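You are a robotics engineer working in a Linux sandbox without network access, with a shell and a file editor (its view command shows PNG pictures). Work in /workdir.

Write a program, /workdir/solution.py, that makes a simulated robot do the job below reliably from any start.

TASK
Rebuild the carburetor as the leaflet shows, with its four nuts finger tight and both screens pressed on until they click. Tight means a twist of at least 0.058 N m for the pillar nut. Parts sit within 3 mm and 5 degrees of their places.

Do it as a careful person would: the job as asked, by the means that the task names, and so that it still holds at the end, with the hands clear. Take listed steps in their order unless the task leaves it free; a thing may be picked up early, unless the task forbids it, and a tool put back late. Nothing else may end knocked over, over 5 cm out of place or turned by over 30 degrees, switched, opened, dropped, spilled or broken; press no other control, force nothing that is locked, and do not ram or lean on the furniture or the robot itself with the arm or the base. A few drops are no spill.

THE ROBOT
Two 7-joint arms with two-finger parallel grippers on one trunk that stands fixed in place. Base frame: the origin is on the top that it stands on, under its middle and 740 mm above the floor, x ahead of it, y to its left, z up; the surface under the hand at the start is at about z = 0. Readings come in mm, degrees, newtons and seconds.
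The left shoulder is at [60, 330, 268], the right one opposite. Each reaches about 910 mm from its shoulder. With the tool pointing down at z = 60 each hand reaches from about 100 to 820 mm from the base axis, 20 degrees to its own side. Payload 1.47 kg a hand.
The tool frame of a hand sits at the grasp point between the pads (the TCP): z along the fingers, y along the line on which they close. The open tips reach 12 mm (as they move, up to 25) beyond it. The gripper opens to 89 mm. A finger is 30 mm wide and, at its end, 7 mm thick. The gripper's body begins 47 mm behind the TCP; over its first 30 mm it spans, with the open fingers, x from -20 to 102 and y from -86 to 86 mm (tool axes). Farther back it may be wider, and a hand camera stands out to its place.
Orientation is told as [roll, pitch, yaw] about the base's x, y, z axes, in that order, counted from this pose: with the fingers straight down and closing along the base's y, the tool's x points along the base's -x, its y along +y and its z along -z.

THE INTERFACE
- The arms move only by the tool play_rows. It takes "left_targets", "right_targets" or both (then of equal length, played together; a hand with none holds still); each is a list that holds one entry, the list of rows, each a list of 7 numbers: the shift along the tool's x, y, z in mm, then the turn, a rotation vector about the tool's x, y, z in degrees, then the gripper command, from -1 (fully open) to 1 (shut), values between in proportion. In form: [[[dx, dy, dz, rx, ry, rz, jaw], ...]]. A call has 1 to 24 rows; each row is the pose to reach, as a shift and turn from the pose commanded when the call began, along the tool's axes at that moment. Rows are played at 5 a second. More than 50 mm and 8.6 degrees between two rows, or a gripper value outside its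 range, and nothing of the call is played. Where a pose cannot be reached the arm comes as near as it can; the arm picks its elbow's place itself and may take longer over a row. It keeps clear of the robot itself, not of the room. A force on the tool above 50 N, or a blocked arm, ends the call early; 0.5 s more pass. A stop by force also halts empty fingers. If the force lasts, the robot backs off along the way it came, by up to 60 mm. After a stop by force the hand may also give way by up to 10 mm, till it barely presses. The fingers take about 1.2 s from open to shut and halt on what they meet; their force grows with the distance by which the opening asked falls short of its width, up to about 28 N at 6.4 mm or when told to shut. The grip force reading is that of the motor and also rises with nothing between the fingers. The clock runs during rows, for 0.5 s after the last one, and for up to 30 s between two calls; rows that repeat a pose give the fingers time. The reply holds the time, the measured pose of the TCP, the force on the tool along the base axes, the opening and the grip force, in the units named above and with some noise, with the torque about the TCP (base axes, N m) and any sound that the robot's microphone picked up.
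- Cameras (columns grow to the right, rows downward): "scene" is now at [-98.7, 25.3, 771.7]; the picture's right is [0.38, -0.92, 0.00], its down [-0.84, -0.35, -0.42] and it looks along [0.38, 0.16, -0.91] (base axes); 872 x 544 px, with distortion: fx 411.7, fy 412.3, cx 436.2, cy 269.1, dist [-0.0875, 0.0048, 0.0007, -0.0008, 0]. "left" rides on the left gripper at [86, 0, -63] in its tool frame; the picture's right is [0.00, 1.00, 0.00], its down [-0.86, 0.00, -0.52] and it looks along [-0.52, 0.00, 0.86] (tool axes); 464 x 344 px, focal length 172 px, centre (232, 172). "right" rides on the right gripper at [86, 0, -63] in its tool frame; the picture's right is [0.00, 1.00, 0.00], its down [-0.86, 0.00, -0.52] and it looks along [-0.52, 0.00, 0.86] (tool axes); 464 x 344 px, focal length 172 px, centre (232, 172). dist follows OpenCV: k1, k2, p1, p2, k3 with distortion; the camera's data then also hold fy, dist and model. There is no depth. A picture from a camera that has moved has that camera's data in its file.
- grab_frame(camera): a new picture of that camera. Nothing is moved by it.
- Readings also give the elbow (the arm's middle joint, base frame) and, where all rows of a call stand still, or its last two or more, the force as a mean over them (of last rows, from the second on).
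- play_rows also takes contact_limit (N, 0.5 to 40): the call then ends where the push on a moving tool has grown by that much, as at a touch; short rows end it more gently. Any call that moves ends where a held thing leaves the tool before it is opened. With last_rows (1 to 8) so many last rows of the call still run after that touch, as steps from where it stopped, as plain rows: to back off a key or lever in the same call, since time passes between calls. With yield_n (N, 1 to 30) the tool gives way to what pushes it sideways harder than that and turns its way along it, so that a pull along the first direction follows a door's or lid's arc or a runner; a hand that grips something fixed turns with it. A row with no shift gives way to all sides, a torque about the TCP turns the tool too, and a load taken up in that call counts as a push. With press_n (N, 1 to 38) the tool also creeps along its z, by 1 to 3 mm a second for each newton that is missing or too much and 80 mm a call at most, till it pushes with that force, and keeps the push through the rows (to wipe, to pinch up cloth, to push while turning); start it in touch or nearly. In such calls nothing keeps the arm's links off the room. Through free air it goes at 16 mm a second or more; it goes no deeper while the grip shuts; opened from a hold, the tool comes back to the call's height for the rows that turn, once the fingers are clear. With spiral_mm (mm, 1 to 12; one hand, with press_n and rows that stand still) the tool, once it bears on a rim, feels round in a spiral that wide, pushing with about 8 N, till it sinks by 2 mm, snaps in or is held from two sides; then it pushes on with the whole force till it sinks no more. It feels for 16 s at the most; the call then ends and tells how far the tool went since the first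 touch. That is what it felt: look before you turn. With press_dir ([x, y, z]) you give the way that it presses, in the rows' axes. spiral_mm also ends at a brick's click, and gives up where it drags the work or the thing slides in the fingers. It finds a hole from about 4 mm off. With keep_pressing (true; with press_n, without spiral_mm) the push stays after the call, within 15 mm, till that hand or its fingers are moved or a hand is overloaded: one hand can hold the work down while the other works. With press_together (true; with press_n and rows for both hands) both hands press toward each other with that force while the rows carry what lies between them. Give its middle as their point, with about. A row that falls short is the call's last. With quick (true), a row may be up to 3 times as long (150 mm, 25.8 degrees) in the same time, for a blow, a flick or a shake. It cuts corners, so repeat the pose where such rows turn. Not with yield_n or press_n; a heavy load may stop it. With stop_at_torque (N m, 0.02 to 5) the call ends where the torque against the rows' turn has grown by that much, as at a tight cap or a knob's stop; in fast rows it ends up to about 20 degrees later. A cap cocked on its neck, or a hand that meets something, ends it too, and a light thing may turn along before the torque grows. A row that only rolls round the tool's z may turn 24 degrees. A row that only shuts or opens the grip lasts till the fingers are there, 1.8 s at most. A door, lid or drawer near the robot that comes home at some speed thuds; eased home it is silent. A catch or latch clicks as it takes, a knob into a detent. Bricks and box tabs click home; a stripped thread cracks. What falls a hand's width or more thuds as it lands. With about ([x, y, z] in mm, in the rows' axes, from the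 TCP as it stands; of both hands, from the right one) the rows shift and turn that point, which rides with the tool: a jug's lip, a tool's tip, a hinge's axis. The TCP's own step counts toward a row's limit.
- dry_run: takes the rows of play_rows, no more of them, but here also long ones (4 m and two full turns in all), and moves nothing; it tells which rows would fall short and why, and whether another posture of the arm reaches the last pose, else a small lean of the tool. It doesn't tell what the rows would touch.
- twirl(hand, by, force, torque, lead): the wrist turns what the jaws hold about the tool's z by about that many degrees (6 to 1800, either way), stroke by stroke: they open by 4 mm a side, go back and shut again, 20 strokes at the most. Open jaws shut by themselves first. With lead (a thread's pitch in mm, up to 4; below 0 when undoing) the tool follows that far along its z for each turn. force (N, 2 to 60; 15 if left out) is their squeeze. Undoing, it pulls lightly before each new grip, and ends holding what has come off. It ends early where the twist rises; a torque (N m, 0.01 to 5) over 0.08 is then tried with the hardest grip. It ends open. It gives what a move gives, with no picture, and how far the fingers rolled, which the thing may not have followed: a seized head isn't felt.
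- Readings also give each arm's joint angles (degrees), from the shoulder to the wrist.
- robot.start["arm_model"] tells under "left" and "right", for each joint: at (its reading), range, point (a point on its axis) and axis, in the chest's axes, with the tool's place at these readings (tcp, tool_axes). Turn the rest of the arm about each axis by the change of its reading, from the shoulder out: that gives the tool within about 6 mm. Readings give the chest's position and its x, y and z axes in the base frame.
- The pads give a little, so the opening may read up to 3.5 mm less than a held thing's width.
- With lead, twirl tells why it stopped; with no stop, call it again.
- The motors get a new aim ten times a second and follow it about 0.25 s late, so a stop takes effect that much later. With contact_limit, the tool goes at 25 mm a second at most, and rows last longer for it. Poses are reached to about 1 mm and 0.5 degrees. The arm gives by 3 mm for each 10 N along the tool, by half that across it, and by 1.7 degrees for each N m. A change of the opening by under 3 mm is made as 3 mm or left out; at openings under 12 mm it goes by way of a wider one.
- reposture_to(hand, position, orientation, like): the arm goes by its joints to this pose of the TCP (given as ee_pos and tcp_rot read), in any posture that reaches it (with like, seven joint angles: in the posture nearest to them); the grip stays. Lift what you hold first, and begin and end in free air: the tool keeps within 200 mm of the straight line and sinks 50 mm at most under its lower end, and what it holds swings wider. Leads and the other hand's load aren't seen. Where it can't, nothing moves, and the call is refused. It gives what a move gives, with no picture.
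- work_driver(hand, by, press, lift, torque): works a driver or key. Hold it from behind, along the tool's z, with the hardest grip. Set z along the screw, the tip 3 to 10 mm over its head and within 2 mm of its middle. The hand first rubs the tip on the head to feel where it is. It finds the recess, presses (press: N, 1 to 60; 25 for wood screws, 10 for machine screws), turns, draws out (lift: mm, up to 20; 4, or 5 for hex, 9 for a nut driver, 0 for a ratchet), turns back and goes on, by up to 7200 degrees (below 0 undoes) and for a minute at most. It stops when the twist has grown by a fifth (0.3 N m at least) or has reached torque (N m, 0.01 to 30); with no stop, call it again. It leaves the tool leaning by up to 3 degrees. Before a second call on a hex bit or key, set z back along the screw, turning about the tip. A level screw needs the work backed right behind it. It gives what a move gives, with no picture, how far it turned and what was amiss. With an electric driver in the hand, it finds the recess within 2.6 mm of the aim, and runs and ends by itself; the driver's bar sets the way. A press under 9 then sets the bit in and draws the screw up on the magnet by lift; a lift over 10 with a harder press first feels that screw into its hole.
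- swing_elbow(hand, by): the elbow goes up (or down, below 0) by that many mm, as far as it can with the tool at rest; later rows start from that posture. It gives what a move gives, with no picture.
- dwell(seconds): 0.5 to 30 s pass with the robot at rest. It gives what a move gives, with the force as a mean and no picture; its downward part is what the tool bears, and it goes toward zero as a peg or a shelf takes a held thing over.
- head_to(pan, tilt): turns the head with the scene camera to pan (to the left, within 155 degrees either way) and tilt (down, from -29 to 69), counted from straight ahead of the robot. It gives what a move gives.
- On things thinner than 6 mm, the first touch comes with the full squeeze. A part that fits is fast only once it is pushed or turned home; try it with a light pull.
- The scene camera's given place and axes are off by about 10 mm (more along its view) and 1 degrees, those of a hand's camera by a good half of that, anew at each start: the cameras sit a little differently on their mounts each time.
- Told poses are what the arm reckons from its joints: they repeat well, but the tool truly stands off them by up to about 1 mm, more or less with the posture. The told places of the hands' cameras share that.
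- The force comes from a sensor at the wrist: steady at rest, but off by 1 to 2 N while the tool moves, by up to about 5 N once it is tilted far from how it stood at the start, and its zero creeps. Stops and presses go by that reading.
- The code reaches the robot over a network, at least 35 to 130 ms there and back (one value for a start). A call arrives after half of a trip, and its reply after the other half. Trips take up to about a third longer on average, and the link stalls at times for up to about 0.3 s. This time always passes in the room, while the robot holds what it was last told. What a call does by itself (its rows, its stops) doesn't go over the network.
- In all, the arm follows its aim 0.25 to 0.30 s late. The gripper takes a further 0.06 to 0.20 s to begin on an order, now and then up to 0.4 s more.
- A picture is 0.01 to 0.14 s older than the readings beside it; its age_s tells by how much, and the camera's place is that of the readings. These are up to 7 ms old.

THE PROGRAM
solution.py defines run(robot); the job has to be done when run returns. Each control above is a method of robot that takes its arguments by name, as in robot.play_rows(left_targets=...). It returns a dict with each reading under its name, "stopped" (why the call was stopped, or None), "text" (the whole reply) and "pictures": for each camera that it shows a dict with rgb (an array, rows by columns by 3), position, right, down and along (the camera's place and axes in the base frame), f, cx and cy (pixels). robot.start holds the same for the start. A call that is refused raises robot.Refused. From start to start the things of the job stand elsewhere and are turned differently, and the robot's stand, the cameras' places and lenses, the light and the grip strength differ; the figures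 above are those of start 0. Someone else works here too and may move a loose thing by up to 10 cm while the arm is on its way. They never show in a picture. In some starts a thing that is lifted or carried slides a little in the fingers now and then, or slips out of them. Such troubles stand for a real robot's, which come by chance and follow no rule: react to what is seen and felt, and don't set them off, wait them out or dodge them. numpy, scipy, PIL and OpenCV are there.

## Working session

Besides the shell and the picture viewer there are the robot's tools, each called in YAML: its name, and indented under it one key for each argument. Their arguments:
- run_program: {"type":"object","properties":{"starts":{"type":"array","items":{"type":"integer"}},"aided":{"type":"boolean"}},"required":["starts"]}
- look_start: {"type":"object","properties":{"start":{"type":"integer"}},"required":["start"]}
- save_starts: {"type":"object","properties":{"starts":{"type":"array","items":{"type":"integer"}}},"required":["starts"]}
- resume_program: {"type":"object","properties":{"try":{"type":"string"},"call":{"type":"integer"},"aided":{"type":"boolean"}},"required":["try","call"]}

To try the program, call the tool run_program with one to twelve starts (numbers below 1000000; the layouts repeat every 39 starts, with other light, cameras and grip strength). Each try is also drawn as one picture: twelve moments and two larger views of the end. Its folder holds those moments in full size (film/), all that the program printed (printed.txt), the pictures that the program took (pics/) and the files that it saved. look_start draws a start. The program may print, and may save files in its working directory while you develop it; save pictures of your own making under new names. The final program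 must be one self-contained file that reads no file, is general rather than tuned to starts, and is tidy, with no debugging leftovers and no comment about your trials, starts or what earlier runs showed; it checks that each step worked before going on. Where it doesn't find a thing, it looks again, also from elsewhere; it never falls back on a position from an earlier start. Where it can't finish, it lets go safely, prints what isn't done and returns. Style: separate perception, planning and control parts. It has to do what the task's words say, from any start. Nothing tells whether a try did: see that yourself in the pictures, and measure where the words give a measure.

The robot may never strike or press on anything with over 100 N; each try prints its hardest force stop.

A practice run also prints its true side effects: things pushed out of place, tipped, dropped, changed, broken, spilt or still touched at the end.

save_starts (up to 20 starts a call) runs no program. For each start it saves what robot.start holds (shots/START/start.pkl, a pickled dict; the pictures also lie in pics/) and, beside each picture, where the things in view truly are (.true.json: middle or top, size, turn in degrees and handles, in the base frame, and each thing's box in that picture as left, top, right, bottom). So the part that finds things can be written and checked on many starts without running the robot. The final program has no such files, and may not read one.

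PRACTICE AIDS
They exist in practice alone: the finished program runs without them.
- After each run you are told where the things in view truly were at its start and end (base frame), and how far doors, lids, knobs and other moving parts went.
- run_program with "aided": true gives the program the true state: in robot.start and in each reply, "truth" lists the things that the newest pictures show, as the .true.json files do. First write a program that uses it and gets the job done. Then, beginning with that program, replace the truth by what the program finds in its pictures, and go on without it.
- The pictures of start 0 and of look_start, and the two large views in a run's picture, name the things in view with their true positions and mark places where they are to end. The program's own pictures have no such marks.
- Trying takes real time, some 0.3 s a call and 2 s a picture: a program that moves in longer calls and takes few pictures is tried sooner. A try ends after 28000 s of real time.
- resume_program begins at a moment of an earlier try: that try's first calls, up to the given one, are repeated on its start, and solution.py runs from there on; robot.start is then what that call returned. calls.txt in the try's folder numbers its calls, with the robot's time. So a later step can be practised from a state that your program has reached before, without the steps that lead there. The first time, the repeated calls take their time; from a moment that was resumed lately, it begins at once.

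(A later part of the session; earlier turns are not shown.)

```bash
cd /workdir/dev; sed -n 400,700p p4_plan.py
```

```text
    @property
    def past_rim(self):
        """The height down to which the hand goes very gently, since a touch on the rim may cock the part."""
        return max(self.enters - 4, self.deep_enough + 1)

    def pose(self, body, z):
        return body @ shift(*self.at, z) @ turn(z=self.yaw)


FEELING_PATTERN = [np.eye(4), *(turn(z=a) @ shift(r) @ turn(z=-a) for r, angles in (
    (1.2, (0, 180, 60, 240, 120, 300)), (2.3, range(15, 360, 36))) for a in angles)]
BELL_TOP = COVER_THICK + 36
DOME_TOP = BELL_TOP + 17
NUT_HEIGHT = 49.0
FINGER_TIGHT = 0.1    # N m
STEPS = [[Seat(CHOKE, at, -51) for at in BARRELS],
         [Seat(BOOSTER, at, -25) for at in BARRELS],
         [Seat(EMULSION, at, -49) for at in MAIN_WELLS],
         [Seat(JET, at, -29) for at in IDLE_WELLS],
         [Seat(FLOAT, CHAMBER, -35, yaw=90)],
         [Seat(SPRING, PUMP_WELL, -44)],
         [Seat(PLUNGER, PUMP_WELL, -24)],
         [Seat(COVER, (0, 0), 0, STUD_TOP, STUD_TOP + 14)],
         [Seat(TRUMPET, at, COVER_THICK, STUD_TOP, 33) for at in BARRELS],
         [Seat(NUT, at, COVER_THICK + FLANGE_THICK, STUD_TOP, 40, proud=5) for at in STUDS],
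         [Seat(SCREEN, at, BELL_TOP - 8, BELL_TOP, 66, proud=1) for at in BARRELS]]


@dataclass(frozen=True, eq=False)
class Pick:
    """One way to take hold of a part."""
    cost: float
    chain: Chain
    part: Thing
    hold: Hold
    grip: np.ndarray      # the tool's pose in the part's frame
    posture: np.ndarray
    lead: np.ndarray      # the straight step by which the hand comes and goes

    def pose(self, share=0.0):
        """The tool's pose at the part, or that share of the lead away from it."""
        return shift(*share * self.lead) @ self.part.pose @ self.grip


@dataclass(frozen=True, eq=False)
class Transfer:
    """One way to take a part from where it is to a goal."""
    cost: float
    pick: Pick
    goal: np.ndarray      # the part's pose at the end
    posture: np.ndarray

    @property
    def end(self):
        return self.goal @ self.pick.grip


class Push(Transfer):
    """A transfer in which the part slides over the bench in front of the fingertips."""


def grips_from_above(hold):
    """For each turn of the hand, a stack of poses of the tool in a part's frame, and their costs."""
    return [(hand_at(hold.along, 0, hold.tips + tip_reach(hold.width), yaw)[None], np.zeros(1)) for yaw in hold.yaws]


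def slanted_grips(hold, yaws, slants, rests):
    """Grips that lean round the closing axis and keep the fingertips off the bench in each resting pose."""
    line = np.arange(hold.zone[0], hold.zone[1] + 0.1, 0.5)
    across, up = (grid.ravel() for grid in np.meshgrid(np.arange(-20, 20.1, 1), np.arange(-8, hold.zone[1] + 14, 1)))
    patch, grips = np.round(across / 5) + 100 * np.round(up / 5), []
    for yaw in yaws:
        for slant in slants:
            axes = hand_at(hold.along, 0, 0, yaw) @ turn(y=slant)
            tips = carry(shift(hold.along) @ turn(z=yaw), np.c_[across, 0 * up, up])
            corners = tips + np.array([-15.5, 15.5])[:, None, None] * axes[:3, 0]
            clear = (corners[..., 2].min(0) > hold.floor + 1.5) | (hold.floor == 0)
            for rest in rests:
                clear &= (carry(rest, corners)[..., 2].min(0) > 1.4) & ((rest @ axes)[2, 2] < -0.3)
            on_pad = (np.c_[0 * line + hold.along, 0 * line, line] - tips[:, None]) @ axes[:3, :3]
            bears = (np.abs(on_pad[..., 0]) < 14) & (on_pad[..., 2] < -1) & (on_pad[..., 2] > -24)
            length = bears.sum(1) / 2
            margin = np.minimum(15 - np.abs(on_pad[..., 0]), -on_pad[..., 2]).max(1)
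            cost = 2 * strain(length, min(10, np.ptp(line)), 1.5) + 2 * strain(margin, 7, 1.2) + abs(slant) / 40
            cost = np.where(clear, cost + 0.5 - up / 100 + np.abs(across) / 100, np.inf)
            order = np.argsort(cost)[:np.isfinite(cost).sum()]
            best = order[np.unique(patch[order], return_index=True)[1]]
            if len(best):
                poses = np.array([pose_of(tip, axes[:3, :3]) for tip in tips[best]])
                grips.append((poses @ shift(z=-tip_reach(hold.width)), cost[best]))
    return grips


def plan_lead(room, chain, part, hold, grasp):
    """The cost of the best straight step that frees the hand and the part for rising, and that step."""
    skin, load = hand_skin(hold.open_gap), carry(inverse(grasp) @ part.pose, part.shape.core)
    racks = [thing for thing in room.things if thing is not part and not has_room(part.shape, part.pose, [thing])]
    tips = carry(grasp, [(x, 0, tip_reach(hold.width)) for x in (-15.5, 15.5)])
    leads = []
    for slope in (0, 0.5, 1) if lean(grasp) > 10 and not racks else (0,):
        way = unit((1 - slope) * UP - slope * grasp[:3, 2])
        lead = way * (max((carry(grasp, load) @ way).max() - (tips @ way).min(), 0) + 16)
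        steps = [*np.outer((0, 0.33, 0.67), lead), *(lead + np.outer((0, 30, 60, 100), UP))]
        poses = np.array([shift(*step) @ grasp for step in steps])
        cost = room.hand_cost(chain, poses, skin, leave_out=[part]).max() + room.best_posture(chain, poses[4])[1] / 2
        cost += room.part_cost(poses[1:], load, [part, *racks]).max()
        leads.append((cost + slope / 4, lead))
    return min(leads, key=lambda lead: lead[0])


def plan_picks(room, chain, part, hold, grips, most):
    """The best ways in which an arm can take hold of a part, one at most for each turn of the hand."""
    skin, options, picks = hand_skin(hold.open_gap), [], []
    for poses, costs in grips:
        posture, strained = room.best_posture(chain, part.pose @ poses[costs.argmin()])
        if strained < np.inf:
            total = costs + strained + room.hand_cost(chain, part.pose @ poses, skin[::5], leave_out=[part])
            options += [(total[k], costs[k], poses[k]) for k in np.argsort(total)[:2] if total[k] < np.inf]
    for _, cost, grip in sorted(options, key=lambda option: option[0])[:6 * most]:
        if len(picks) < most and all(effort(grip, pick.grip, np.inf, 1) > 1 for pick in picks):
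            posture, strained = room.best_posture(chain, part.pose @ grip)
            tight, lead = plan_lead(room, chain, part, hold, part.pose @ grip)
            if strained + tight < np.inf:
                picks.append(Pick(cost + strained + tight, chain, part, hold, grip, posture, lead))
    return picks


def plan_transfers(room, chains, part, hold, grips, goals, most=24):
    """The ways to take a part to one of some poses. chains gives a cost for the use of each arm."""
    skin, known, found = hand_skin(hold.open_gap), {}, []

    def reach(chain, pose):
        key = chain, (pose.round(2) + 0.0).tobytes()
        if key not in known:
            posture, cost = room.best_posture(chain, pose)
            corridor = np.array([pose, raised(pose, 20), raised(pose, 40)])
            if cost < np.inf:
                cost += room.hand_cost(chain, corridor, skin, leave_out=[part]).max()
            if cost < np.inf:
                cost += room.best_posture(chain, corridor[-1])[1] / 2
            known[key] = posture, cost
        return known[key]

    for chain, extra in chains.items():
        for pick in plan_picks(room, chain, part, hold, grips, most):
            for goal, goal_cost in goals:
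                posture, cost = reach(chain, goal @ pick.grip)
                if cost < np.inf:
                    cost += extra + pick.cost + goal_cost + abs(posture[6] - pick.posture[6]) / 240
                    found.append(Transfer(cost, pick, goal, posture))
    return found


def plan_stand_off(room, chain, hover, kind):
    """The pose from which a hand sees both the part that it holds and the body. The cover would hide the body."""
    for by in (95, 70, 45) if kind is COVER else ():
        pose = hover @ shift(-by)
        if room.best_posture(chain, pose)[1] + room.hand_cost(chain, pose[None], hand_skin(HOLDS[kind].width), 30, 15)[0] < 5:
            return pose
    return hover


def free_spots(room, part, near, count=4):
    """Open places on the bench, each with a cost, where a part can be put down and taken again from above."""
    cells = room.bench_cells(room.body.pose[:2, 3] + (0, 20), np.array([210, 380])) * [1, 1, 0] + [0, 0, 5]
    others = [room.body, room.pole, room.leaflet, room.bench, *(thing for thing in room.things if thing is not part)]
    free = np.min([thing.distance(cells) - 45 * (thing.kind is None) for thing in others], axis=0) - part.shape.radius
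    radii = np.array([np.linalg.norm(cells[:, :2] - chain.shoulder[:2], axis=1) for chain in room.columns])
    cost = 4 * strain(free, 45, 4) + 3 * strain(radii.min(0), 290, 230) + 3 * strain(-radii.min(0), -560, -660)
    cost += np.linalg.norm(cells[:, :2] - near, axis=1) / 200
    spots = []
    while len(spots) < count and cost.min() < np.inf:
        k = cost.argmin()
        spots.append((shift(*cells[k, :2]), cost[k]))
        cost[np.linalg.norm(cells - cells[k], axis=1) < 90] = np.inf
    return spots


def open_goals(room, part, rest, near=None):
    """Poses, each with a cost, in which a part can be put down to rest like that."""
    spots = free_spots(room, part, part.pose[:2, 3] if near is None else near)
    return [(spot @ turn(z=yaw) @ rest, cost) for spot, cost in spots for yaw in range(0, 360, 45)]


def sidelong_grips(part, spare, step):
    """For an upright part: its holds, each with grips from all round, and the pose in which it is put down."""
    options = []
    for hold in (replace(holds[part.kind], spare=spare) for holds in (HOLDS, OTHER_HOLDS) if part.kind in holds):
        yaws = [yaw + more for yaw in hold.yaws for more in range(0, 15, step) if not more or (yaw + 15) % 360 in hold.yaws]
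        options.append((hold, slanted_grips(hold, yaws, np.arange(-70, 71, 14 if step > 7 else 7), [np.eye(4)])))
    return options, shift(-hold.along)


def crosswise(lying):
    """The two turns of the hand, in a lying part's frame, in which the fingers close level with the bench."""
    across = lying[:3, :3].T @ np.cross(UP, lying[:3, 2])
    return np.degrees(np.arctan2(across[1], across[0])) + np.array([90, -90])


def righting_grips(part, spare, step):
    """The same for standing up a part that lies on its side, or for laying down one that stands on its head."""
    hold, on_side = replace({**HOLDS, **OTHER_HOLDS}[part.kind], spare=spare), lean(part.pose) > 45
    rest = np.eye(4) if on_side else part.shape.resting(*part.kind.falls[0])
    slants = np.outer((1, -1), np.arange(27, 72, 0.6 * step) + 90 * (not on_side)).ravel()
    return [(hold, slanted_grips(hold, crosswise(part.pose if on_side else rest), slants, [part.pose, rest]))], rest


def plan_relayings(room, chains, part):
    """The ways to lay a fallen part on an open spot, pointing so that it is easy to stand up there."""
    (hold, grips), = righting_grips(part, 7, 15)[0]
    skin, goals = hand_skin(hold.open_gap), []
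    for goal, cost in open_goals(room, part, shift(*-part.middle[:2]) @ part.pose):
        grasps = [goal @ poses[costs.argmin()] for poses, costs in grips]
        ease = min((np.min(room.hand_cost(chain, np.array(grasps), skin[::5], leave_out=[part])
                           + [room.best_posture(chain, grasp)[1] for grasp in grasps]) for chain in chains if grasps), default=np.inf)
        if ease < 3:
            goals.append((goal, cost + ease + 3))
    return plan_transfers(room, chains, part, hold, slanted_grips(hold, crosswise(part.pose), range(-160, 161, 10), [part.pose]), goals, 6)


PUSHING_RUN = 5.0


def pushing_grips(part, hold, bearing):
    """Poses of the tool, in a part's frame, from which the fingers can push or draw it toward a bearing, and their costs."""
    skin = hand_skin(hold.width)
    asides, slants = (grid.ravel() for grid in np.meshgrid((0, 15, -15, 180, 165, 195), np.arange(-70, 71, 7)))
    ways = about_z(np.radians(bearing + wrap(asides, 180)))[:, :, 0]
    poses = np.array([hand_at(*part.middle - way * (part.shape.span + 40), bearing + aside) @ turn(y=slant)
                      for way, aside, slant in zip(ways, asides, slants)]) @ shift(z=-tip_reach(hold.width))
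    poses[:, 2, 3] += hold.tips - carry(poses, skin)[..., 2].min(1)
    for _ in range(8):
        fingers = carry(poses, skin[skin[:, 2] > -15])
        gaps = part.distance(fingers)
        poses[:, :3, 3] += ways * (gaps.min(1, keepdims=True) - PUSHING_RUN)
    touching = fingers[np.arange(len(poses)), gaps.argmin(1)]
    downward = part.distance(touching + UP) - part.distance(touching)
    meets = np.min([part.distance(fingers + run * ways[:, None]).min(1) for run in PUSHING_RUN + np.arange(1, 6)], axis=0) < 0
    good = meets & (part.distance(carry(poses, skin)).min(1) > PUSHING_RUN - 1)
    toppling = np.maximum(touching[:, 2] / part.shape.bounds.half[:2].min() - 1, 0)
    costs = np.abs(wrap(asides, 180)) / 15 + np.abs(slants) / 70 + 8 * downward ** 2 + 5 * toppling
    return inverse(part.pose) @ poses[good], costs[good]


def plan_pushes(room, chains, part):
    """The ways to push a part that no hand can get round to where there is more room."""
    def openness(step):
        walls = [room.body, room.leaflet, room.pole, *room.columns.values()]
        return np.sort([wall.distance(part.middle + step) for wall in walls])[:2] @ (1.3, 1)

    hold = Hold(20 * (part.kind in LARGE_KINDS), (0, 0), 2.0, spare=0)
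    skin, found = hand_skin(hold.width), []
    for bearing in range(0, 360, 10):
        steps = np.outer((10, 20, 28, 36, 44, 54, 66, 80), turn(z=bearing)[:3, 0])
        goals = np.array([shift(*step) @ part.pose for step in steps])
        slides = room.part_cost(raised(goals, 1), part.shape.core, [part])
        gains = np.array([openness(step - PUSHING_RUN * unit(step)) - openness(0) for step in steps])
        losses = np.where((gains > 2) & (np.arange(len(steps)) > 1), -12 * np.tanh(gains / 18), np.inf)
        grips, costs = pushing_grips(part, hold, bearing)
        if (np.maximum.accumulate(slides) + losses).min() == np.inf or not len(grips):
            continue
        for chain, extra in chains.items():
            def worth(grips, skin):
                tight = np.array([room.hand_cost(chain, goal @ grips, skin, leave_out=[part]) for goal in goals])
                return np.maximum.accumulate(tight / 3 + slides[:, None]) + losses[:, None]

            rough = worth(grips, skin[::5]).min(0) + costs
            options = [(grips[[k]], costs[[k]]) for k in np.argsort(rough)[:8] if rough[k] < np.inf]
            for pick in plan_picks(room, chain, part, hold, options, 3):
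                exact = worth(pick.grip[None], skin)[:, 0]
                posture, cost = room.best_posture(chain, goals[exact.argmin()] @ pick.grip)
                if cost + exact.min() < np.inf:
                    found.append(Push(extra + pick.cost + cost + exact.min(), pick, goals[exact.argmin()], posture))
    return found


def plan_detours(room, chains, part):
    """The ways to take a part to an open spot. Where room is short, narrower grips are tried, and then pushes."""
    found = []
    for spare, step in ((13, 15), (7, 5)):
        if all(transfer.pick.cost > 6 for transfer in found):
            options, rest = (sidelong_grips if part.upright else righting_grips)(part, spare, step)
            goals = open_goals(room, part, rest)
            found += [transfer for hold, grips in options for transfer in plan_transfers(room, chains, part, hold, grips, goals, 6)]
    if lean(part.pose) > 45 and all(transfer.pick.cost > 6 for transfer in found):
        found += plan_relayings(room, chains, part)
    if all(transfer.pick.cost > 8 for transfer in found):
        found += plan_pushes(room, {chain: cost + 10 for chain, cost in chains.items()}, part)
    return found
```

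```bash
cd /workdir/dev; cat p5_arm.py p6_crew.py
```

```text
# ======================================================================================
# Control
# ======================================================================================

ROW_SHIFT, ROW_TURN, ROWS_A_CALL = 48.0, 7.4, 24


class Setback(Exception):
    """A step did not work as it should."""


class Lost(Setback):
    """A part is no longer where it was thought to be."""

    def __init__(self, part, near, what):
        super().__init__(f"the {part.kind.name} {what}")
        self.part, self.near = part, np.array(near[:2])


@dataclass
class Load:
    """A part between the fingers."""
    part: Thing
    pose: np.ndarray      # in the tool frame
    width: float


class Arm:
    """One arm with its gripper and its camera."""

    def __init__(self, robot, side):
        self.robot, self.side = robot, side
        self.chain = Chain(robot.start["arm_model"][side], np.array(robot.start["chest position"], float))
        self.mount, self.white, self.load = CAMERA_MOUNT, np.zeros(3), None
        self.read(robot.start)
        self.jaw = 1 - 2 * min(self.gap / FULL_GAP, 1.0)

    def read(self, reply, ordered=None):
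        """Takes in a reply. The measured pose scatters round the commanded one, so that is only eased toward it."""
        reading = {name: np.array(reply[f"{self.side}_{name}"], float)
                   for name in ("ee_pos", "tcp_rot", "finger_gap", "gripper_force", "joint angles")}
        axes = Rotation.from_euler("xyz", reading["tcp_rot"], degrees=True).as_matrix()
        self.pose = pose_of(reading["ee_pos"], axes) @ HAND_DOWN
        on_track = ordered is not None and not reply["stopped"] and effort(ordered, self.pose, 3, 1.5) < 1
        self.commanded = between(ordered, self.pose, 0.3) if on_track else self.pose
        self.gap, self.posture = float(reading["finger_gap"]), reading["joint angles"]
        self.pinches = self.gap > 3 and reading["gripper_force"] > 0.5
        return reply

    def order(self, control, **arguments):
        try:
            return control(**arguments)
        except self.robot.Refused as refusal:
            raise Setback(f"the {self.side} arm refused: {refusal}") from refusal

    def rows(self, poses):
        steps = [inverse(self.commanded) @ pose for pose in poses]
        return {f"{self.side}_targets": [[[*map(float, np.r_[step[:3, 3], rotation_vector(step)]), float(self.jaw)]
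                                          for step in steps]]}

    def play(self, poses, **options):
        reply = self.send(poses, **options)
        if self.load and (self.gap < self.load.width - 5 or "left the tool" in (reply["stopped"] or "")):
            self.send([self.commanded] * 5)
            note("  after slip", self.gap, self.load.width, LOG["reply"][self.side + "_gripper_force"])
            if self.pinches and self.gap > self.load.width - 5:
                raise Setback(f"the {self.load.part.kind.name} slid in the fingers")
            load, self.load = self.load, None
            raise Lost(load.part, (self.pose @ load.pose)[:3, 3], "slipped out of the fingers")
        return reply

    def send(self, poses, **options):
        return self.read(self.order(self.robot.play_rows, **self.rows(poses), **options), poses[-1])

    def skin(self, gap=None):
        """Points all over the hand, at any opening up to the given one, and over what it holds."""
        skin = hand_skin(round(self.gap))
        if gap is not None:
            skin = np.vstack([skin, hand_skin(round(gap))])
        return np.vstack([skin, carry(self.load.pose, self.load.part.shape.bounds.skin(12))]) if self.load else skin

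    def follow(self, corners, pace=1.0, gap=None, **options):
        """Moves through corner poses, easing in and out. Returns why it was stopped, if it was."""
        if gap is not None:
            self.jaw = 1 - 2 * min(gap / FULL_GAP, 1.0)
        corners = [self.commanded, *corners]
        marks = np.cumsum([0] + [effort(a, b, ROW_SHIFT * pace, ROW_TURN) + 1e-6 for a, b in zip(corners, corners[1:])])
        calls = int(np.ceil(marks[-1] / (ROWS_A_CALL - 4)))
        count = int(np.ceil(marks[-1] / calls)) + (3 if marks[-1] > 0.3 else 1)
        strides = np.minimum(np.minimum((np.arange(count) + 1) / 2, ((count - np.arange(count)) / 3) ** 2), 1)
        for call in range(calls):
            at = marks[-1] * (call + np.cumsum(strides) / strides.sum()) / calls
            legs = np.clip(np.searchsorted(marks, at) - 1, 0, len(corners) - 2)
            poses = [between(corners[k], corners[k + 1], (s - marks[k]) / (marks[k + 1] - marks[k]))
                     for k, s in zip(legs, at)]
            if effort(self.commanded, poses[0], ROW_SHIFT, ROW_TURN) > 1:
                raise Setback(f"the {self.side} arm fell short on its way")
            stopped = self.play(poses, **options)["stopped"]
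            if stopped:
                return stopped
        return None

    def move(self, *corners, within=3.0, **options):
        """Moves through free air to the last of some poses."""
        for way in (corners, corners[-1:]):
            stopped = self.follow(way, **options)
            if stopped:
                raise Setback(f"the {self.side} arm was stopped: {stopped}")
            if effort(self.pose, corners[-1], within, max(1.0, within / 2)) < 1:
                return
            if effort(self.pose, corners[-1], 40, 15) > 1:
                break
        if effort(self.pose, corners[-1], max(within, 3.0), 2.0) > 1:
            note("short", self.pose[:3, 3] - corners[-1][:3, 3], rotation_vector(self.pose @ inverse(corners[-1])), self.posture)
            raise Setback(f"the {self.side} arm fell short of its aim")

    def rise(self, by, pace=0.4):
        self.move(raised(self.commanded, by), pace=pace)

    def set_gap(self, gap):
        self.jaw = 1 - 2 * np.clip(gap / FULL_GAP, 0, 1)
        self.play([self.commanded])

    def let_go(self, spare=9.0):
        width, self.load = self.load.width, None
        self.set_gap(width + spare)

    def feel(self, *corners, limit=4.0, pace=0.04):
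        """Moves slowly through some poses. Returns whether a touch ended it."""
        return self.follow(corners, pace, contact_limit=limit) is not None

    def twirl(self, by, torque):
        """Turns a nut clockwise. Returns whether the twist rose to that torque. The fingers end shut if it is gone."""
        self.load = None
        reply = self.read(self.order(self.robot.twirl, hand=self.side, by=by, force=15, torque=torque, lead=0.8))
        self.jaw = 1 - 2 * self.gap / FULL_GAP
        note("  twirl", reply["text"][reply["text"].find("fingers rolled"):].replace("\n", " | ")[:200])
        return "rose to the torque" in (reply["stopped"] or "")

    def press(self, force):
        """Pushes along the fingers with that force. Returns whether something was heard to snap home."""
        return bool(self.play([self.commanded] * 8, press_n=force).get("heard"))

    def reposture(self, posture):
        """Changes to another posture, with the hand ending where it is."""
        angles = Rotation.from_matrix((self.pose @ HAND_DOWN)[:3, :3]).as_euler("xyz", degrees=True)
        self.read(self.order(self.robot.reposture_to, hand=self.side, position=self.pose[:3, 3].tolist(),
                             orientation=angles.tolist(), like=posture.tolist()))

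    def reaches(self, *poses):
        try:
            text = self.robot.dry_run(**self.rows(poses))["text"]
        except self.robot.Refused:
            return False
        if "every row is in reach" not in text:
            note("  dry run:", text.replace("\n", " | ")[:230])
        return "every row is in reach" in text

    def look(self, screens=()):
        picture = self.robot.grab_frame(camera=self.side)["pictures"][self.side]
        told = np.array([picture["right"], picture["down"], picture["along"]], float).T
        tool = pose_of(self.pose[:3, 3], Rotation.from_matrix(told @ CAMERA_MOUNT[:3, :3].T).as_matrix())
        view = View(picture, tool @ self.mount, tool, self.gap)
        view.white, view.screens = self.white, [*view.screens, *screens]
        return view


class Crew:
    """Moves the two arms about the room, one at a time, and looks for things with their cameras."""

    def __init__(self, robot):
        self.robot, self.working = robot, None
        self.arms = [Arm(robot, side) for side in ("left", "right")]
        self.room = Room([arm.chain for arm in self.arms], self.find_body())
        self.hands, self.misses = [], []

    def find_body(self):
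        """The body's rough pose, from the first pictures or else from others of the head."""
        def spot(picture):
            axes = np.array([picture["right"], picture["down"], picture["along"]], float).T
            return spot_body(View(picture, pose_of(picture["position"], axes)))

        spots = [spot(picture) for picture in self.robot.start["pictures"].values()]
        for pan in (0, 35, -35, 70):
            if max(score for _, score in spots) > 0.75:
                break
            self.robot.head_to(pan=pan, tilt=60)
            spots.append(spot(self.robot.grab_frame(camera="scene")["pictures"]["scene"]))
        pose, score = max(spots, key=lambda spot: spot[1])
        if score < 0.55:
            raise Setback("the carburetor's body is nowhere to be seen")
        return shift(*pose[:2, 3], DECK) @ turn(z=heading(pose))

    def call(self, arm):
        """Makes room for an arm by parking the other one."""
        if self.working is not arm:
            self.park(*[other for other in self.arms if other is not arm])
            self.working = arm

    def park(self, arm):
        """Swings an arm out to its own side."""
        bearing = 65 * np.sign(arm.chain.shoulder[1])
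        yaw = bearing + np.clip(wrap(heading(arm.pose) - arm.chain.bearing(arm.pose)), -100, 100)
        pose = hand_at(*arm.chain.place(440, bearing, 320), yaw)
        self.steer(arm, pose, self.room.best_posture(arm.chain, pose)[0], within=30)

    def unwind(self, arm):
        """Parks an arm and gives it its most relaxed posture there."""
        self.park(arm)
        posture = self.room.best_posture(arm.chain, arm.pose)[0]
        note("UNWIND", arm.side, arm.posture, posture)
        if posture is not None and np.abs(posture - arm.posture).max() > 20:
            arm.reposture(posture)

    def travel(self, arm, goal, posture, gap=None, within=3.0):
        self.call(arm)
        self.steer(arm, goal, posture, gap, within)

    def steer(self, arm, goal, posture, gap=None, within=3.0):
        """Takes a hand round all things to a goal, slowly where it starts or ends among them."""
        way = plan_way(self.room, arm.chain, arm.pose, arm.posture, goal, posture, arm.skin(gap), low=bool(arm.load))
        tight_start, tight_end = self.room.cramped(arm.chain, [arm.pose, goal], arm.skin(gap))
        if tight_start:
            arm.move(way[0], pace=0.3)
        arm.move(*way[:len(way) - tight_end], within=min(within, 2) if tight_end else within, gap=gap,
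                 pace=0.6 if arm.load else 1.0)
        if tight_end and arm.feel(goal, pace=1.0):
            raise Setback(f"the {arm.side} hand met something on its way down")

    def look(self, arm):
        return arm.look(self.room.screens())

    def look_from(self, arm, stops):
        """Views from some poses, or from as near to them as the hand gets."""
        views = []
        for pose, posture in in_short_order(stops, arm.pose, arm.posture):
            try:
                self.travel(arm, pose, posture, LOOKING_GAP, within=15)
            except Setback as setback:
                print(f"Setback: {setback}.")
            views.append(self.look(arm))
        return views

    def plan_views(self, cells, need, height=185.0):
        lens = View(self.robot.start["pictures"]["left"], np.eye(4))
        return plan_survey(self.room, [arm.chain for arm in self.hands], lens, cells, need, height)

    def look_at(self, cells, need, heights=(185.0,)):
        """Views that show some places with the needed detail, from the lowest height that gives several."""
        for height in heights:
            tours = self.plan_views(cells, need, height)
            if sum(map(len, tours.values())) > 1:
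                break
        arms = sorted(self.hands, key=lambda arm: arm is not self.working)
        return [view for arm in arms for view in self.look_from(arm, tours[arm.chain])]

    def survey(self):
        """Calibrates the hands' cameras on the body and finds all things round it."""
        room, views = self.room, []
        stops = {arm: plan_calibration(room, arm.chain) for arm in self.arms}
        self.hands = [arm for arm in self.arms if len(stops[arm]) >= 4]
        middle = room.work_area()
        tours = self.plan_views(room.bench_cells(middle, WORK_REACH), 1.3)
        for arm in self.hands:
            close = self.look_from(arm, stops[arm])
            arm.mount, room.body.pose, fit = calibrate(close, room.body.pose)
            arm.white[:] = deck_white(close, room.body.pose)
            note("calibrated", arm.side, len(close), fit, room.body.pose[:2, 3], heading(room.body.pose), len(tours[arm.chain]))
            views += close + self.look_from(arm, tours[arm.chain])
        room.leaflet = Thing(LEAFLET, find_leaflet(views, room.body.pose))
        room.things = take_stock(views, middle - WORK_REACH - 30, middle + WORK_REACH + 30, room.is_bench)
        note("found", len(room.things))
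        for kind in PARTS:
            for _ in range(kind.count - room.count(kind)):
                self.accept(self.follow_up(kind, views, middle, WORK_REACH, []))

    def seek(self, kind, near):
        """Looks for one more part of a kind, in ever wider circles round a place."""
        room, views, sightings = self.room, [], []
        for middle, reach in ((near, 110), (near, 250), (room.work_area(), WORK_REACH + 70)):
            views += self.look_at(room.bench_cells(middle, reach), 1.1)
            if any(sighting.sure for sighting in self.follow_up(kind, views, middle, reach, sightings)):
                break
        if not self.accept(sightings):
            raise Setback(f"one {kind.name} is nowhere to be seen")

    def follow_up(self, kind, views, middle, reach, sightings):
        """Looks closely where some views hint at a part of a kind, and adds what shows there to the sightings."""
        def doubt(at):
            return sum(other is kind and np.hypot(*(at - place)) < 10 for other, place in self.misses)

        room = self.room
        if kind is EMULSION and (racked := in_rack(views, room.things)):
            sightings.append(Sighting(racked[0].middle[:2], 1.0, racked[0]))
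            return sightings
        known = [room.body, room.leaflet, *room.things]
        hints = suspects(views, middle - reach - 40, middle + reach + 40, room.is_bench, kind, known)
        hints = [(score - 0.1 * doubt(at), at) for score, at in hints if all(np.hypot(*(at - old.at)) > 12 for old in sightings)]
        for _, at in sorted(hints, key=lambda hint: -hint[0])[:3]:
            close = self.look_at(np.array([[*at, kind.level / 2]]), 3.3, (85.0, 130.0, 185.0))
            score, part = recognise(close or best_views(views, (*at, 10)), kind, at, known, room.is_bench)
            sightings.append(Sighting(at, score - 0.03 * doubt(at), part))
            if sightings[-1].sure:
                break
        return sightings

    def accept(self, sightings):
        """Takes the best of some sightings for true, if it is likely at all. Returns whether it was."""
        best = max(sightings, key=lambda sighting: sighting.score, default=None)
        if best and best.likely:
            note("FOUND", best.part.kind.name, best.part.middle, round(lean(best.part.pose)), best.score)
            self.room.things.append(best.part)
        return bool(best and best.likely)
```

```bash
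cd /workdir/dev; cat p7_job.py
```

```text
class Fitter:
    """Takes the parts one by one and fits them to the body."""

    def __init__(self, crew):
        self.crew, self.room = crew, crew.room
        self.placed, self.last_seen = {}, {}
        self.cover_offset = np.eye(4)
        self.attempt, self.failures = [], []

    def fit(self, seat):
        """Fills a seat and fastens the part there, starting afresh after each setback."""
        setback, setbacks = None, 0
        for _ in range(20):
            try:
                if setback:
                    self.recover(seat, setback)
                setback = None
                if seat not in self.placed:
                    self.advance(seat)
                if seat in self.placed:
                    return self.fasten(seat)
            except Setback as trouble:
                print(f"Setback: {trouble}.")
                note("SETBACK", self.crew.working.pose[:3, 3], self.crew.working.gap)
                setback, setbacks = trouble, setbacks + 1
                if setbacks > 7:
                    break
        raise Setback(f"the {seat.kind.name} could not be fitted")

    def recover(self, seat, setback):
        """Gets the hand clear and empty, and forgets what is no longer known."""
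        arm, room = self.crew.working, self.room
        if isinstance(setback, Lost):
            self.forget(setback.part, setback.near)
        else:
            self.failures += self.attempt
        self.attempt = []
        arm.follow([raised(arm.pose, 45)], pace=0.3)
        if arm.load:
            self.put_aside(arm)
        if isinstance(setback, Lost) and apart(shift(*setback.near), seat.pose(room.body.pose, 0)) < seat.kind.shape.radius:
            self.inspect(seat, setback.part)

    def forget(self, part, near):
        """Marks a part as one that has to be found anew near a place."""
        self.room.things = [thing for thing in self.room.things if thing is not part]
        self.placed = {seat: thing for seat, thing in self.placed.items() if thing is not part}
        self.last_seen[part.kind] = near

    def advance(self, seat):
        """Does what comes next for an empty seat: finds a part, stands it up, moves it aside or mounts it."""
        kind, hold, room = seat.kind, HOLDS[seat.kind], self.room
        parts = [thing for thing in room.things if thing.kind is kind and thing not in self.placed.values()]
        if not parts or kind in self.last_seen:
            near = self.last_seen.pop(kind, room.body.pose[:2, 3])
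            return self.crew.seek(kind, near)
        end = seat.pose(room.body.pose, seat.let_go)
        goals = [(end @ turn(z=yaw), 0.0) for yaw in range(0, 360, kind.period if kind.period > 60 else 15)]
        direct = [transfer for part in parts if part.upright
                  for transfer in plan_transfers(room, self.arm_costs(seat), part, hold, grips_from_above(hold), goals)
                  if kind is not NUT or transfer.pick.chain.can_screw(transfer.posture)]
        transfer = next(filter(None, map(self.first_workable, self.choices(parts, direct))), None)
        if not transfer:
            self.crew.misses.append((kind, parts[0].middle[:2]))
            raise Lost(parts[0], parts[0].middle, "can't be reached")
        if isinstance(transfer, Push):
            self.push(transfer)
        elif transfer in direct:
            self.mount(self.pick(transfer), seat, transfer)
        else:
            self.put_down(self.pick(transfer), transfer.goal, transfer.posture)

    def choices(self, parts, direct):
        """Lists of transfers to choose from: easy direct ones, then those by way of an open spot, then pushes."""
        yield [transfer for transfer in direct if transfer.pick.cost < 7]
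        later = 2 + min((transfer.cost - transfer.pick.cost for transfer in direct), default=0)
        costs = {chain: cost + later for chain, cost in self.arm_costs().items()}
        for part in parts:
            yield direct + plan_detours(self.room, costs, part)
        for part in parts:
            yield plan_pushes(self.room, costs, part)

    def arm_costs(self, seat=None):
        """For each arm, a cost for a change of arms and for screwing close to its own foot."""
        def cramped(arm):
            return seat and seat.kind is NUT and arm.chain.radius(seat.pose(self.room.body.pose, 0)) < 215

        return {arm.chain: 1.5 * (arm is not self.crew.working) + 3 * bool(cramped(arm)) for arm in self.crew.hands}

    def arm_of(self, pick):
        return next(arm for arm in self.crew.arms if arm.chain is pick.chain)

    def first_workable(self, transfers):
        """The best of some transfers that a dry run bears out, or None. Those like failed ones come last."""
        def likeness(transfer, others):
            return sum(transfer.pick.chain is chain and effort(bad, pose, 8, 12) < 1
                       for chain, bad in others for pose in (transfer.pick.pose(), transfer.end))

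        refused, unwound = [], []
        for transfer in sorted(transfers, key=lambda transfer: transfer.cost + 3 * likeness(transfer, self.failures)):
            if len(refused) < 30 and not likeness(transfer, refused):
                pick, arm = transfer.pick, self.arm_of(transfer.pick)
                self.crew.call(arm)
                snag = self.rehearse(arm, transfer)
                if snag is not None and arm not in unwound and (abs(arm.posture[2]) > 75 or len(refused) > 1):
                    self.crew.unwind(arm)
                    unwound.append(arm)
                    snag = self.rehearse(arm, transfer)
                if snag is None:
                    note("PLAN", pick.part.kind.name, pick.part.pose[:2, 3].round(), arm.side, transfer.cost, pick.cost, "lean", round(lean(pick.pose())), round(lean(transfer.end)), "lead", pick.lead.round(), "gap", pick.hold.open_gap, "to", transfer.goal[:3, 3].round(), arm.posture.round())
                    self.attempt = [(arm.chain, pick.pose())]
                    return transfer
                refused.append((arm.chain, snag))
        return None

    def rehearse(self, arm, transfer):
        """The pose of a transfer that a dry run doesn't get to, or None if all is in reach."""
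        pick, end, skin = transfer.pick, transfer.end, hand_skin(transfer.pick.hold.open_gap)
        there = thinned(plan_way(self.room, arm.chain, arm.pose, arm.posture, pick.pose(1), pick.posture, skin), 10)
        onward = [] if isinstance(transfer, Push) else [pick.pose(1), *thinned(plan_way(
            self.room, arm.chain, pick.pose(1), pick.posture, raised(end, 45), transfer.posture, skin, low=True), 11)]
        if arm.reaches(*there, pick.pose(), *onward, end):
            return None
        return end if arm.reaches(*there, pick.pose()) else pick.pose()

    def push(self, transfer):
        """Slides a part over the bench. It may stray from the fingertips' way, so it is looked for afterwards."""
        pick, arm = transfer.pick, self.arm_of(transfer.pick)
        self.crew.travel(arm, pick.pose(1), pick.posture, pick.hold.open_gap)
        if not arm.feel(pick.pose(), pace=0.08):
            arm.feel(transfer.end, limit=20)
            note(" pushed", LOG["reply"]["stopped"], arm.pose[:3, 3] - transfer.end[:3, 3])
            arm.move(pick.pose(), pace=0.3)
        arm.move(pick.pose(1), pace=0.3)
        self.failures += self.attempt
        self.forget(pick.part, transfer.goal[:2, 3])

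    def pick(self, transfer):
        """Takes a part, and returns the arm that holds it."""
        pick = transfer.pick
        arm, part, hold = self.arm_of(pick), pick.part, pick.hold

        def missed(what):
            self.crew.misses.append((part.kind, part.middle[:2]))
            self.failures += self.attempt
            return Lost(part, part.middle, what)

        self.crew.travel(arm, pick.pose(1), pick.posture, hold.open_gap)
        pose = locate(self.crew.look(arm), part)
        if pose is None:
            raise missed("isn't where it was")
        part.pose = pose
        arm.move(pick.pose(1 - 9 / np.linalg.norm(pick.lead)), pace=0.3)
        if arm.feel(pick.pose(), pace=0.08) and effort(arm.pose, pick.pose(), 3, 90) > 1:
            arm.follow([pick.pose(1)], pace=0.3)
            raise missed("is blocked, or has been moved")
        arm.set_gap(hold.width - hold.squeeze)
        if arm.gap > hold.width + 1:
            note(" closing again", arm.gap)
            arm.play([raised(arm.commanded, 0.7)] * 4)
        held = inverse(arm.pose) @ part.pose
        held[1, 3] = 0
        note(" gripped", arm.gap, LOG["reply"][arm.side + "_gripper_force"], arm.force, arm.pose[:3, 3] - pick.pose()[:3, 3])
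        if not hold.fits(arm.gap):
            arm.set_gap(hold.open_gap)
            arm.follow([pick.pose(1)], pace=0.3)
            raise missed("didn't come between the fingers")
        self.room.things.remove(part)
        arm.load = Load(part, held, arm.gap)
        arm.move(shift(*pick.lead) @ arm.commanded, pace=0.3)
        self.attempt = [(arm.chain, transfer.end)]
        return arm

    def put_aside(self, arm):
        """Puts what a hand holds on an open spot, the same way up as it is held."""
        part, grip = arm.load.part, inverse(arm.load.pose)
        rest = shift(z=part.pose[2, 3]) @ pose_of(axes=part.pose[:3, :3]) if not part.upright else np.eye(4)
        goals = [(self.room.best_posture(arm.chain, goal @ grip), cost, goal)
                 for goal, cost in open_goals(self.room, part, rest, arm.pose[:2, 3])]
        (posture, _), _, goal = min(goals, key=lambda goal: goal[0][1] + goal[1])
        self.put_down(arm, goal, posture)

    def put_down(self, arm, goal, posture):
        part, end = arm.load.part, goal @ inverse(arm.load.pose)
        self.crew.travel(arm, raised(end, 30), posture)
        arm.feel(raised(end, -4), limit=3)
        part.pose = shift(*(arm.pose @ arm.load.pose)[:2, 3] - goal[:2, 3]) @ goal
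        part.shape = part.kind.shape if part.upright else part.kind.shape.fallen
        note(" put down", (arm.pose @ arm.load.pose)[:3, 3] - goal[:3, 3], arm.force)
        arm.let_go(13)
        self.room.things.append(part)
        arm.rise(45)

    def sight_body(self, view):
        """The body's pose as this hand sees it, by the cover once that is on."""
        covered = any(seat.kind is COVER for seat in self.placed)
        shape, offset = (COVER.shape, self.cover_offset) if covered else (BODY, np.eye(4))
        pose = refine([view], shape, self.room.body.pose @ offset, (1.5, 1.5, 0.5, 0, 0, 0.3))
        note(" site", (pose @ inverse(offset))[:3, 3] - self.room.body.pose[:3, 3], support([view], shape, pose)[0])
        return pose @ inverse(offset)

    def mount(self, arm, seat, transfer):
        """Brings the held part over its seat and feels it in."""
        kind, part, body = seat.kind, arm.load.part, self.room.body.pose
        spin, load = inverse(seat.pose(body, seat.let_go)) @ transfer.goal, arm.load

        def aim(z, offset=np.eye(4)):
            return seat.pose(body, z) @ offset @ spin @ inverse(load.pose)

        def height():
            return (inverse(body) @ arm.pose @ load.pose)[2, 3]

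        self.crew.travel(arm, plan_stand_off(self.room, arm.chain, aim(seat.hover), kind), transfer.posture)
        view = self.crew.look(arm)
        LOG["views"][-1].update(kind=kind.name, held=load.pose, role="hover")
        load.pose = locate_in_hand(view, kind.shape, load.pose, kind.period > 60)
        note(" held", load.pose[:3, 3] - LOG["views"][-1]["held"][:3, 3], arm.gap)
        view.screens.append((inverse(view.tool @ load.pose), part.shape.bounds))
        body = self.sight_body(view)
        arm.move(aim(seat.hover), pace=0.3)
        arm.feel(aim(seat.approach), pace=1.0)
        for offset in FEELING_PATTERN:
            if offset is not FEELING_PATTERN[0]:
                clear = max(height() + 1, seat.enters + 2)
                arm.move(raised(arm.commanded, clear - height()), aim(clear, offset), pace=0.1)
            before = np.inf
            while before - 0.5 > height() > seat.deep_enough:
                before = height()
                if before > seat.past_rim + 1.5:
                    arm.feel(raised(arm.commanded, seat.past_rim - before), limit=3, pace=0.016)
                else:
                    arm.feel(raised(arm.commanded, seat.deepest - before), limit=6)
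                note(" lowered", bool(LOG["reply"]["stopped"]), offset[:2, 3], (inverse(seat.pose(body, 0)) @ arm.pose @ load.pose)[:3, 3], arm.force)
            if height() <= seat.deep_enough:
                break
        else:
            raise Setback(f"the {kind.name} doesn't go in")
        self.record(seat, part, spin)
        if kind is NUT:
            return
        arm.let_go()
        if not seat.bottoms_out:
            self.see_sunk(arm, load.width)
        arm.rise(42)
        if kind is SCREEN:
            return
        view = self.crew.look(arm)
        LOG["views"][-1].update(kind=kind.name, seat=seat.pose(body, seat.home) @ spin, role="after")
        if not shows_seated(view, kind, seat.pose(body, seat.home) @ spin):
            raise Lost(part, part.pose[:3, 3], "doesn't show in its seat")
        if kind is COVER:
            self.cover_offset = inverse(body) @ refine([view], COVER.shape, body, (1, 1, 0.2, 0, 0, 0.5))
            note(" cover offset", self.cover_offset[:3, 3], heading(self.cover_offset))

    def record(self, seat, part, spin=np.eye(4)):
        part.shape, part.pose = seat.kind.shape, seat.pose(self.room.body.pose, seat.home) @ spin
        self.room.things.append(part)
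        self.placed[seat] = part
        self.last_seen.pop(seat.kind, None)

    def inspect(self, seat, part):
        """Finds out whether a part that was lost right over its seat sits in it after all."""
        pose = seat.pose(self.room.body.pose, seat.home)
        if seat.kind in (NUT, SCREEN):
            top = DOME_TOP if seat.kind is SCREEN else seat.home + NUT_HEIGHT
            arm = self.come_over(seat, top + 22, 20 * (seat.kind is SCREEN))
            there = self.touch_top(arm, top - 6)
            arm.follow([raised(arm.pose, 25)], pace=0.3)
        else:
            views = self.crew.look_at(np.array([[*pose[:2, 3], DECK + 5]]), 3.3, (DECK + 115, DECK + 150))
            there = any(shows_seated(view, seat.kind, pose) for view in views)
        note("INSPECT", seat.kind.name, there)
        if there:
            self.record(seat, part)

    def see_sunk(self, arm, width):
        """Makes sure that a part which was let go in its hole has sunk below the fingertips."""
        low = arm.pose
        arm.set_gap(width - 5)
        note(" sunk?", width - arm.gap)
        if arm.gap < width - 3:
            return
        arm.set_gap(width + 9)
        arm.move(raised(low, 22), pace=0.3)
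        arm.set_gap(width - 14)
        for twist in (5, -5, 0):
            if not arm.feel(raised(low, 1.2), limit=9):
                return
            arm.follow([raised(arm.pose, -1) @ turn(z=twist), raised(arm.pose, -1)], pace=0.1)
        raise Setback("a part is stuck in the mouth of its hole")

    def fasten(self, seat):
        if seat.kind is NUT:
            self.screw_down(seat)
        elif seat.kind is SCREEN:
            self.press_on(seat)

    def come_over(self, seat, height, gap):
        """Brings the handiest arm's fingertips to a height over a seat, and returns that arm."""
        at, costs, options = seat.pose(self.room.body.pose, height + tip_reach(gap))[:3, 3], self.arm_costs(seat), []
        for arm in self.crew.hands:
            for yaw in range(-180, 180, 15):
                pose = hand_at(*at, heading(arm.pose) + yaw)
                posture, cost = self.room.best_posture(arm.chain, pose)
                if cost < np.inf and seat.kind is NUT and not arm.chain.can_screw(posture):
                    cost += 10
                options.append((cost + costs[arm.chain] + abs(yaw) / 45, arm, pose, posture))
        _, arm, pose, posture = min(options, key=lambda option: option[0])
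        if arm is self.crew.working and effort(arm.pose, pose, 12, 2) < 1:
            arm.move(raised(arm.commanded, at[2] - arm.commanded[2, 3]), pace=0.3, gap=gap)
        else:
            self.crew.travel(arm, pose, posture, gap)
        return arm

    def touch_top(self, arm, lowest):
        """Feels down to a height over the body. Returns the height at which the fingertips meet something, or 0."""
        def height():
            return arm.pose[2, 3] - tip_reach(arm.gap) - DECK

        return height() if arm.feel(raised(arm.commanded, lowest - height()), limit=3, pace=0.06) else 0

    def screw_down(self, seat):
        """Turns a nut until it is tight, and feels whether it has gone all the way down."""
        arm, hold, nut = self.crew.working, HOLDS[NUT], self.placed[seat]
        if not arm.load:
            arm = self.come_over(seat, seat.rests + NUT_HEIGHT + 18, hold.open_gap)
            if self.touch_top(arm, seat.rests + hold.tips - 2):
                raise Setback("the fingers don't get round a pillar nut")
            arm.set_gap(0)
        start, tight = arm.commanded, False
        for call in range(1, 13):
            tight = arm.twirl(720, FINGER_TIGHT)
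            note(" after twirl", arm.pose[:3, 3] - start[:3, 3], wrap(heading(arm.pose) - heading(start)), arm.gap, arm.posture)
            if arm.gap < hold.width / 2:
                raise Lost(nut, nut.pose[:3, 3], "isn't on its stud")
            if tight:
                break
            arm.follow([pose_of(raised(start, -min(call, 2))[:3, 3], arm.pose[:3, :3])])
        arm.follow([raised(arm.pose, 26)], pace=0.3)
        arm.set_gap(0)
        top = self.touch_top(arm, seat.home + NUT_HEIGHT - 6)
        note(" nut proud", top - seat.home - NUT_HEIGHT, arm.force)
        arm.follow([raised(arm.pose, 25)], pace=0.3)
        if not top:
            raise Lost(nut, nut.pose[:3, 3], "isn't on its stud")
        if not tight or top > seat.home + NUT_HEIGHT + 2.5:
            raise Setback("a pillar nut isn't screwed home")

    def press_on(self, seat):
        """Presses a screen on its dome until it snaps over the trumpet's rim."""
        arm, screen = self.come_over(seat, DOME_TOP + 18, 20), self.placed[seat]
        top = self.touch_top(arm, DOME_TOP - 6)
        note(" touched", top)
        if not top:
            raise Lost(screen, screen.pose[:3, 3], "isn't on its trumpet")
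        snapped = any(arm.press(force) for force in (14, 21, 28, 35))
        note(" pressed", snapped, arm.pose[2, 3] - tip_reach(arm.gap) - DECK, arm.force, LOG["reply"].get("heard"))
        arm.follow([raised(arm.pose, 35)], pace=0.3)
        if not snapped:
            raise Setback("a screen doesn't snap on")

    def stand_down(self):
        """Leaves the hands empty and clear of the work."""
        arm = self.crew.working
        try:
            if arm.load:
                arm.follow([raised(arm.pose, 45)], pace=0.3)
                self.put_aside(arm)
            self.crew.park(arm)
        except Setback as setback:
            print(f"Setback: {setback}.")


def run(robot):
    try:
        crew = Crew(robot)
        crew.survey()
    except Setback as setback:
        print(f"Nothing is fitted: {setback}.")
        return
    work(Fitter(crew), [seat for step in STEPS for seat in step])


def work(fitter, seats):
    """Fills the seats in their order, as far as that can be done."""
    for done, seat in enumerate(seats):
        note("checkpoint", fitter)
        try:
            fitter.fit(seat)
        except Setback as setback:
            print(f"Stopped: {setback}. Not done: {', '.join(left.kind.name for left in seats[done:])}.")
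            break
    else:
        print("The carburetor is rebuilt.")
    fitter.stand_down()
```

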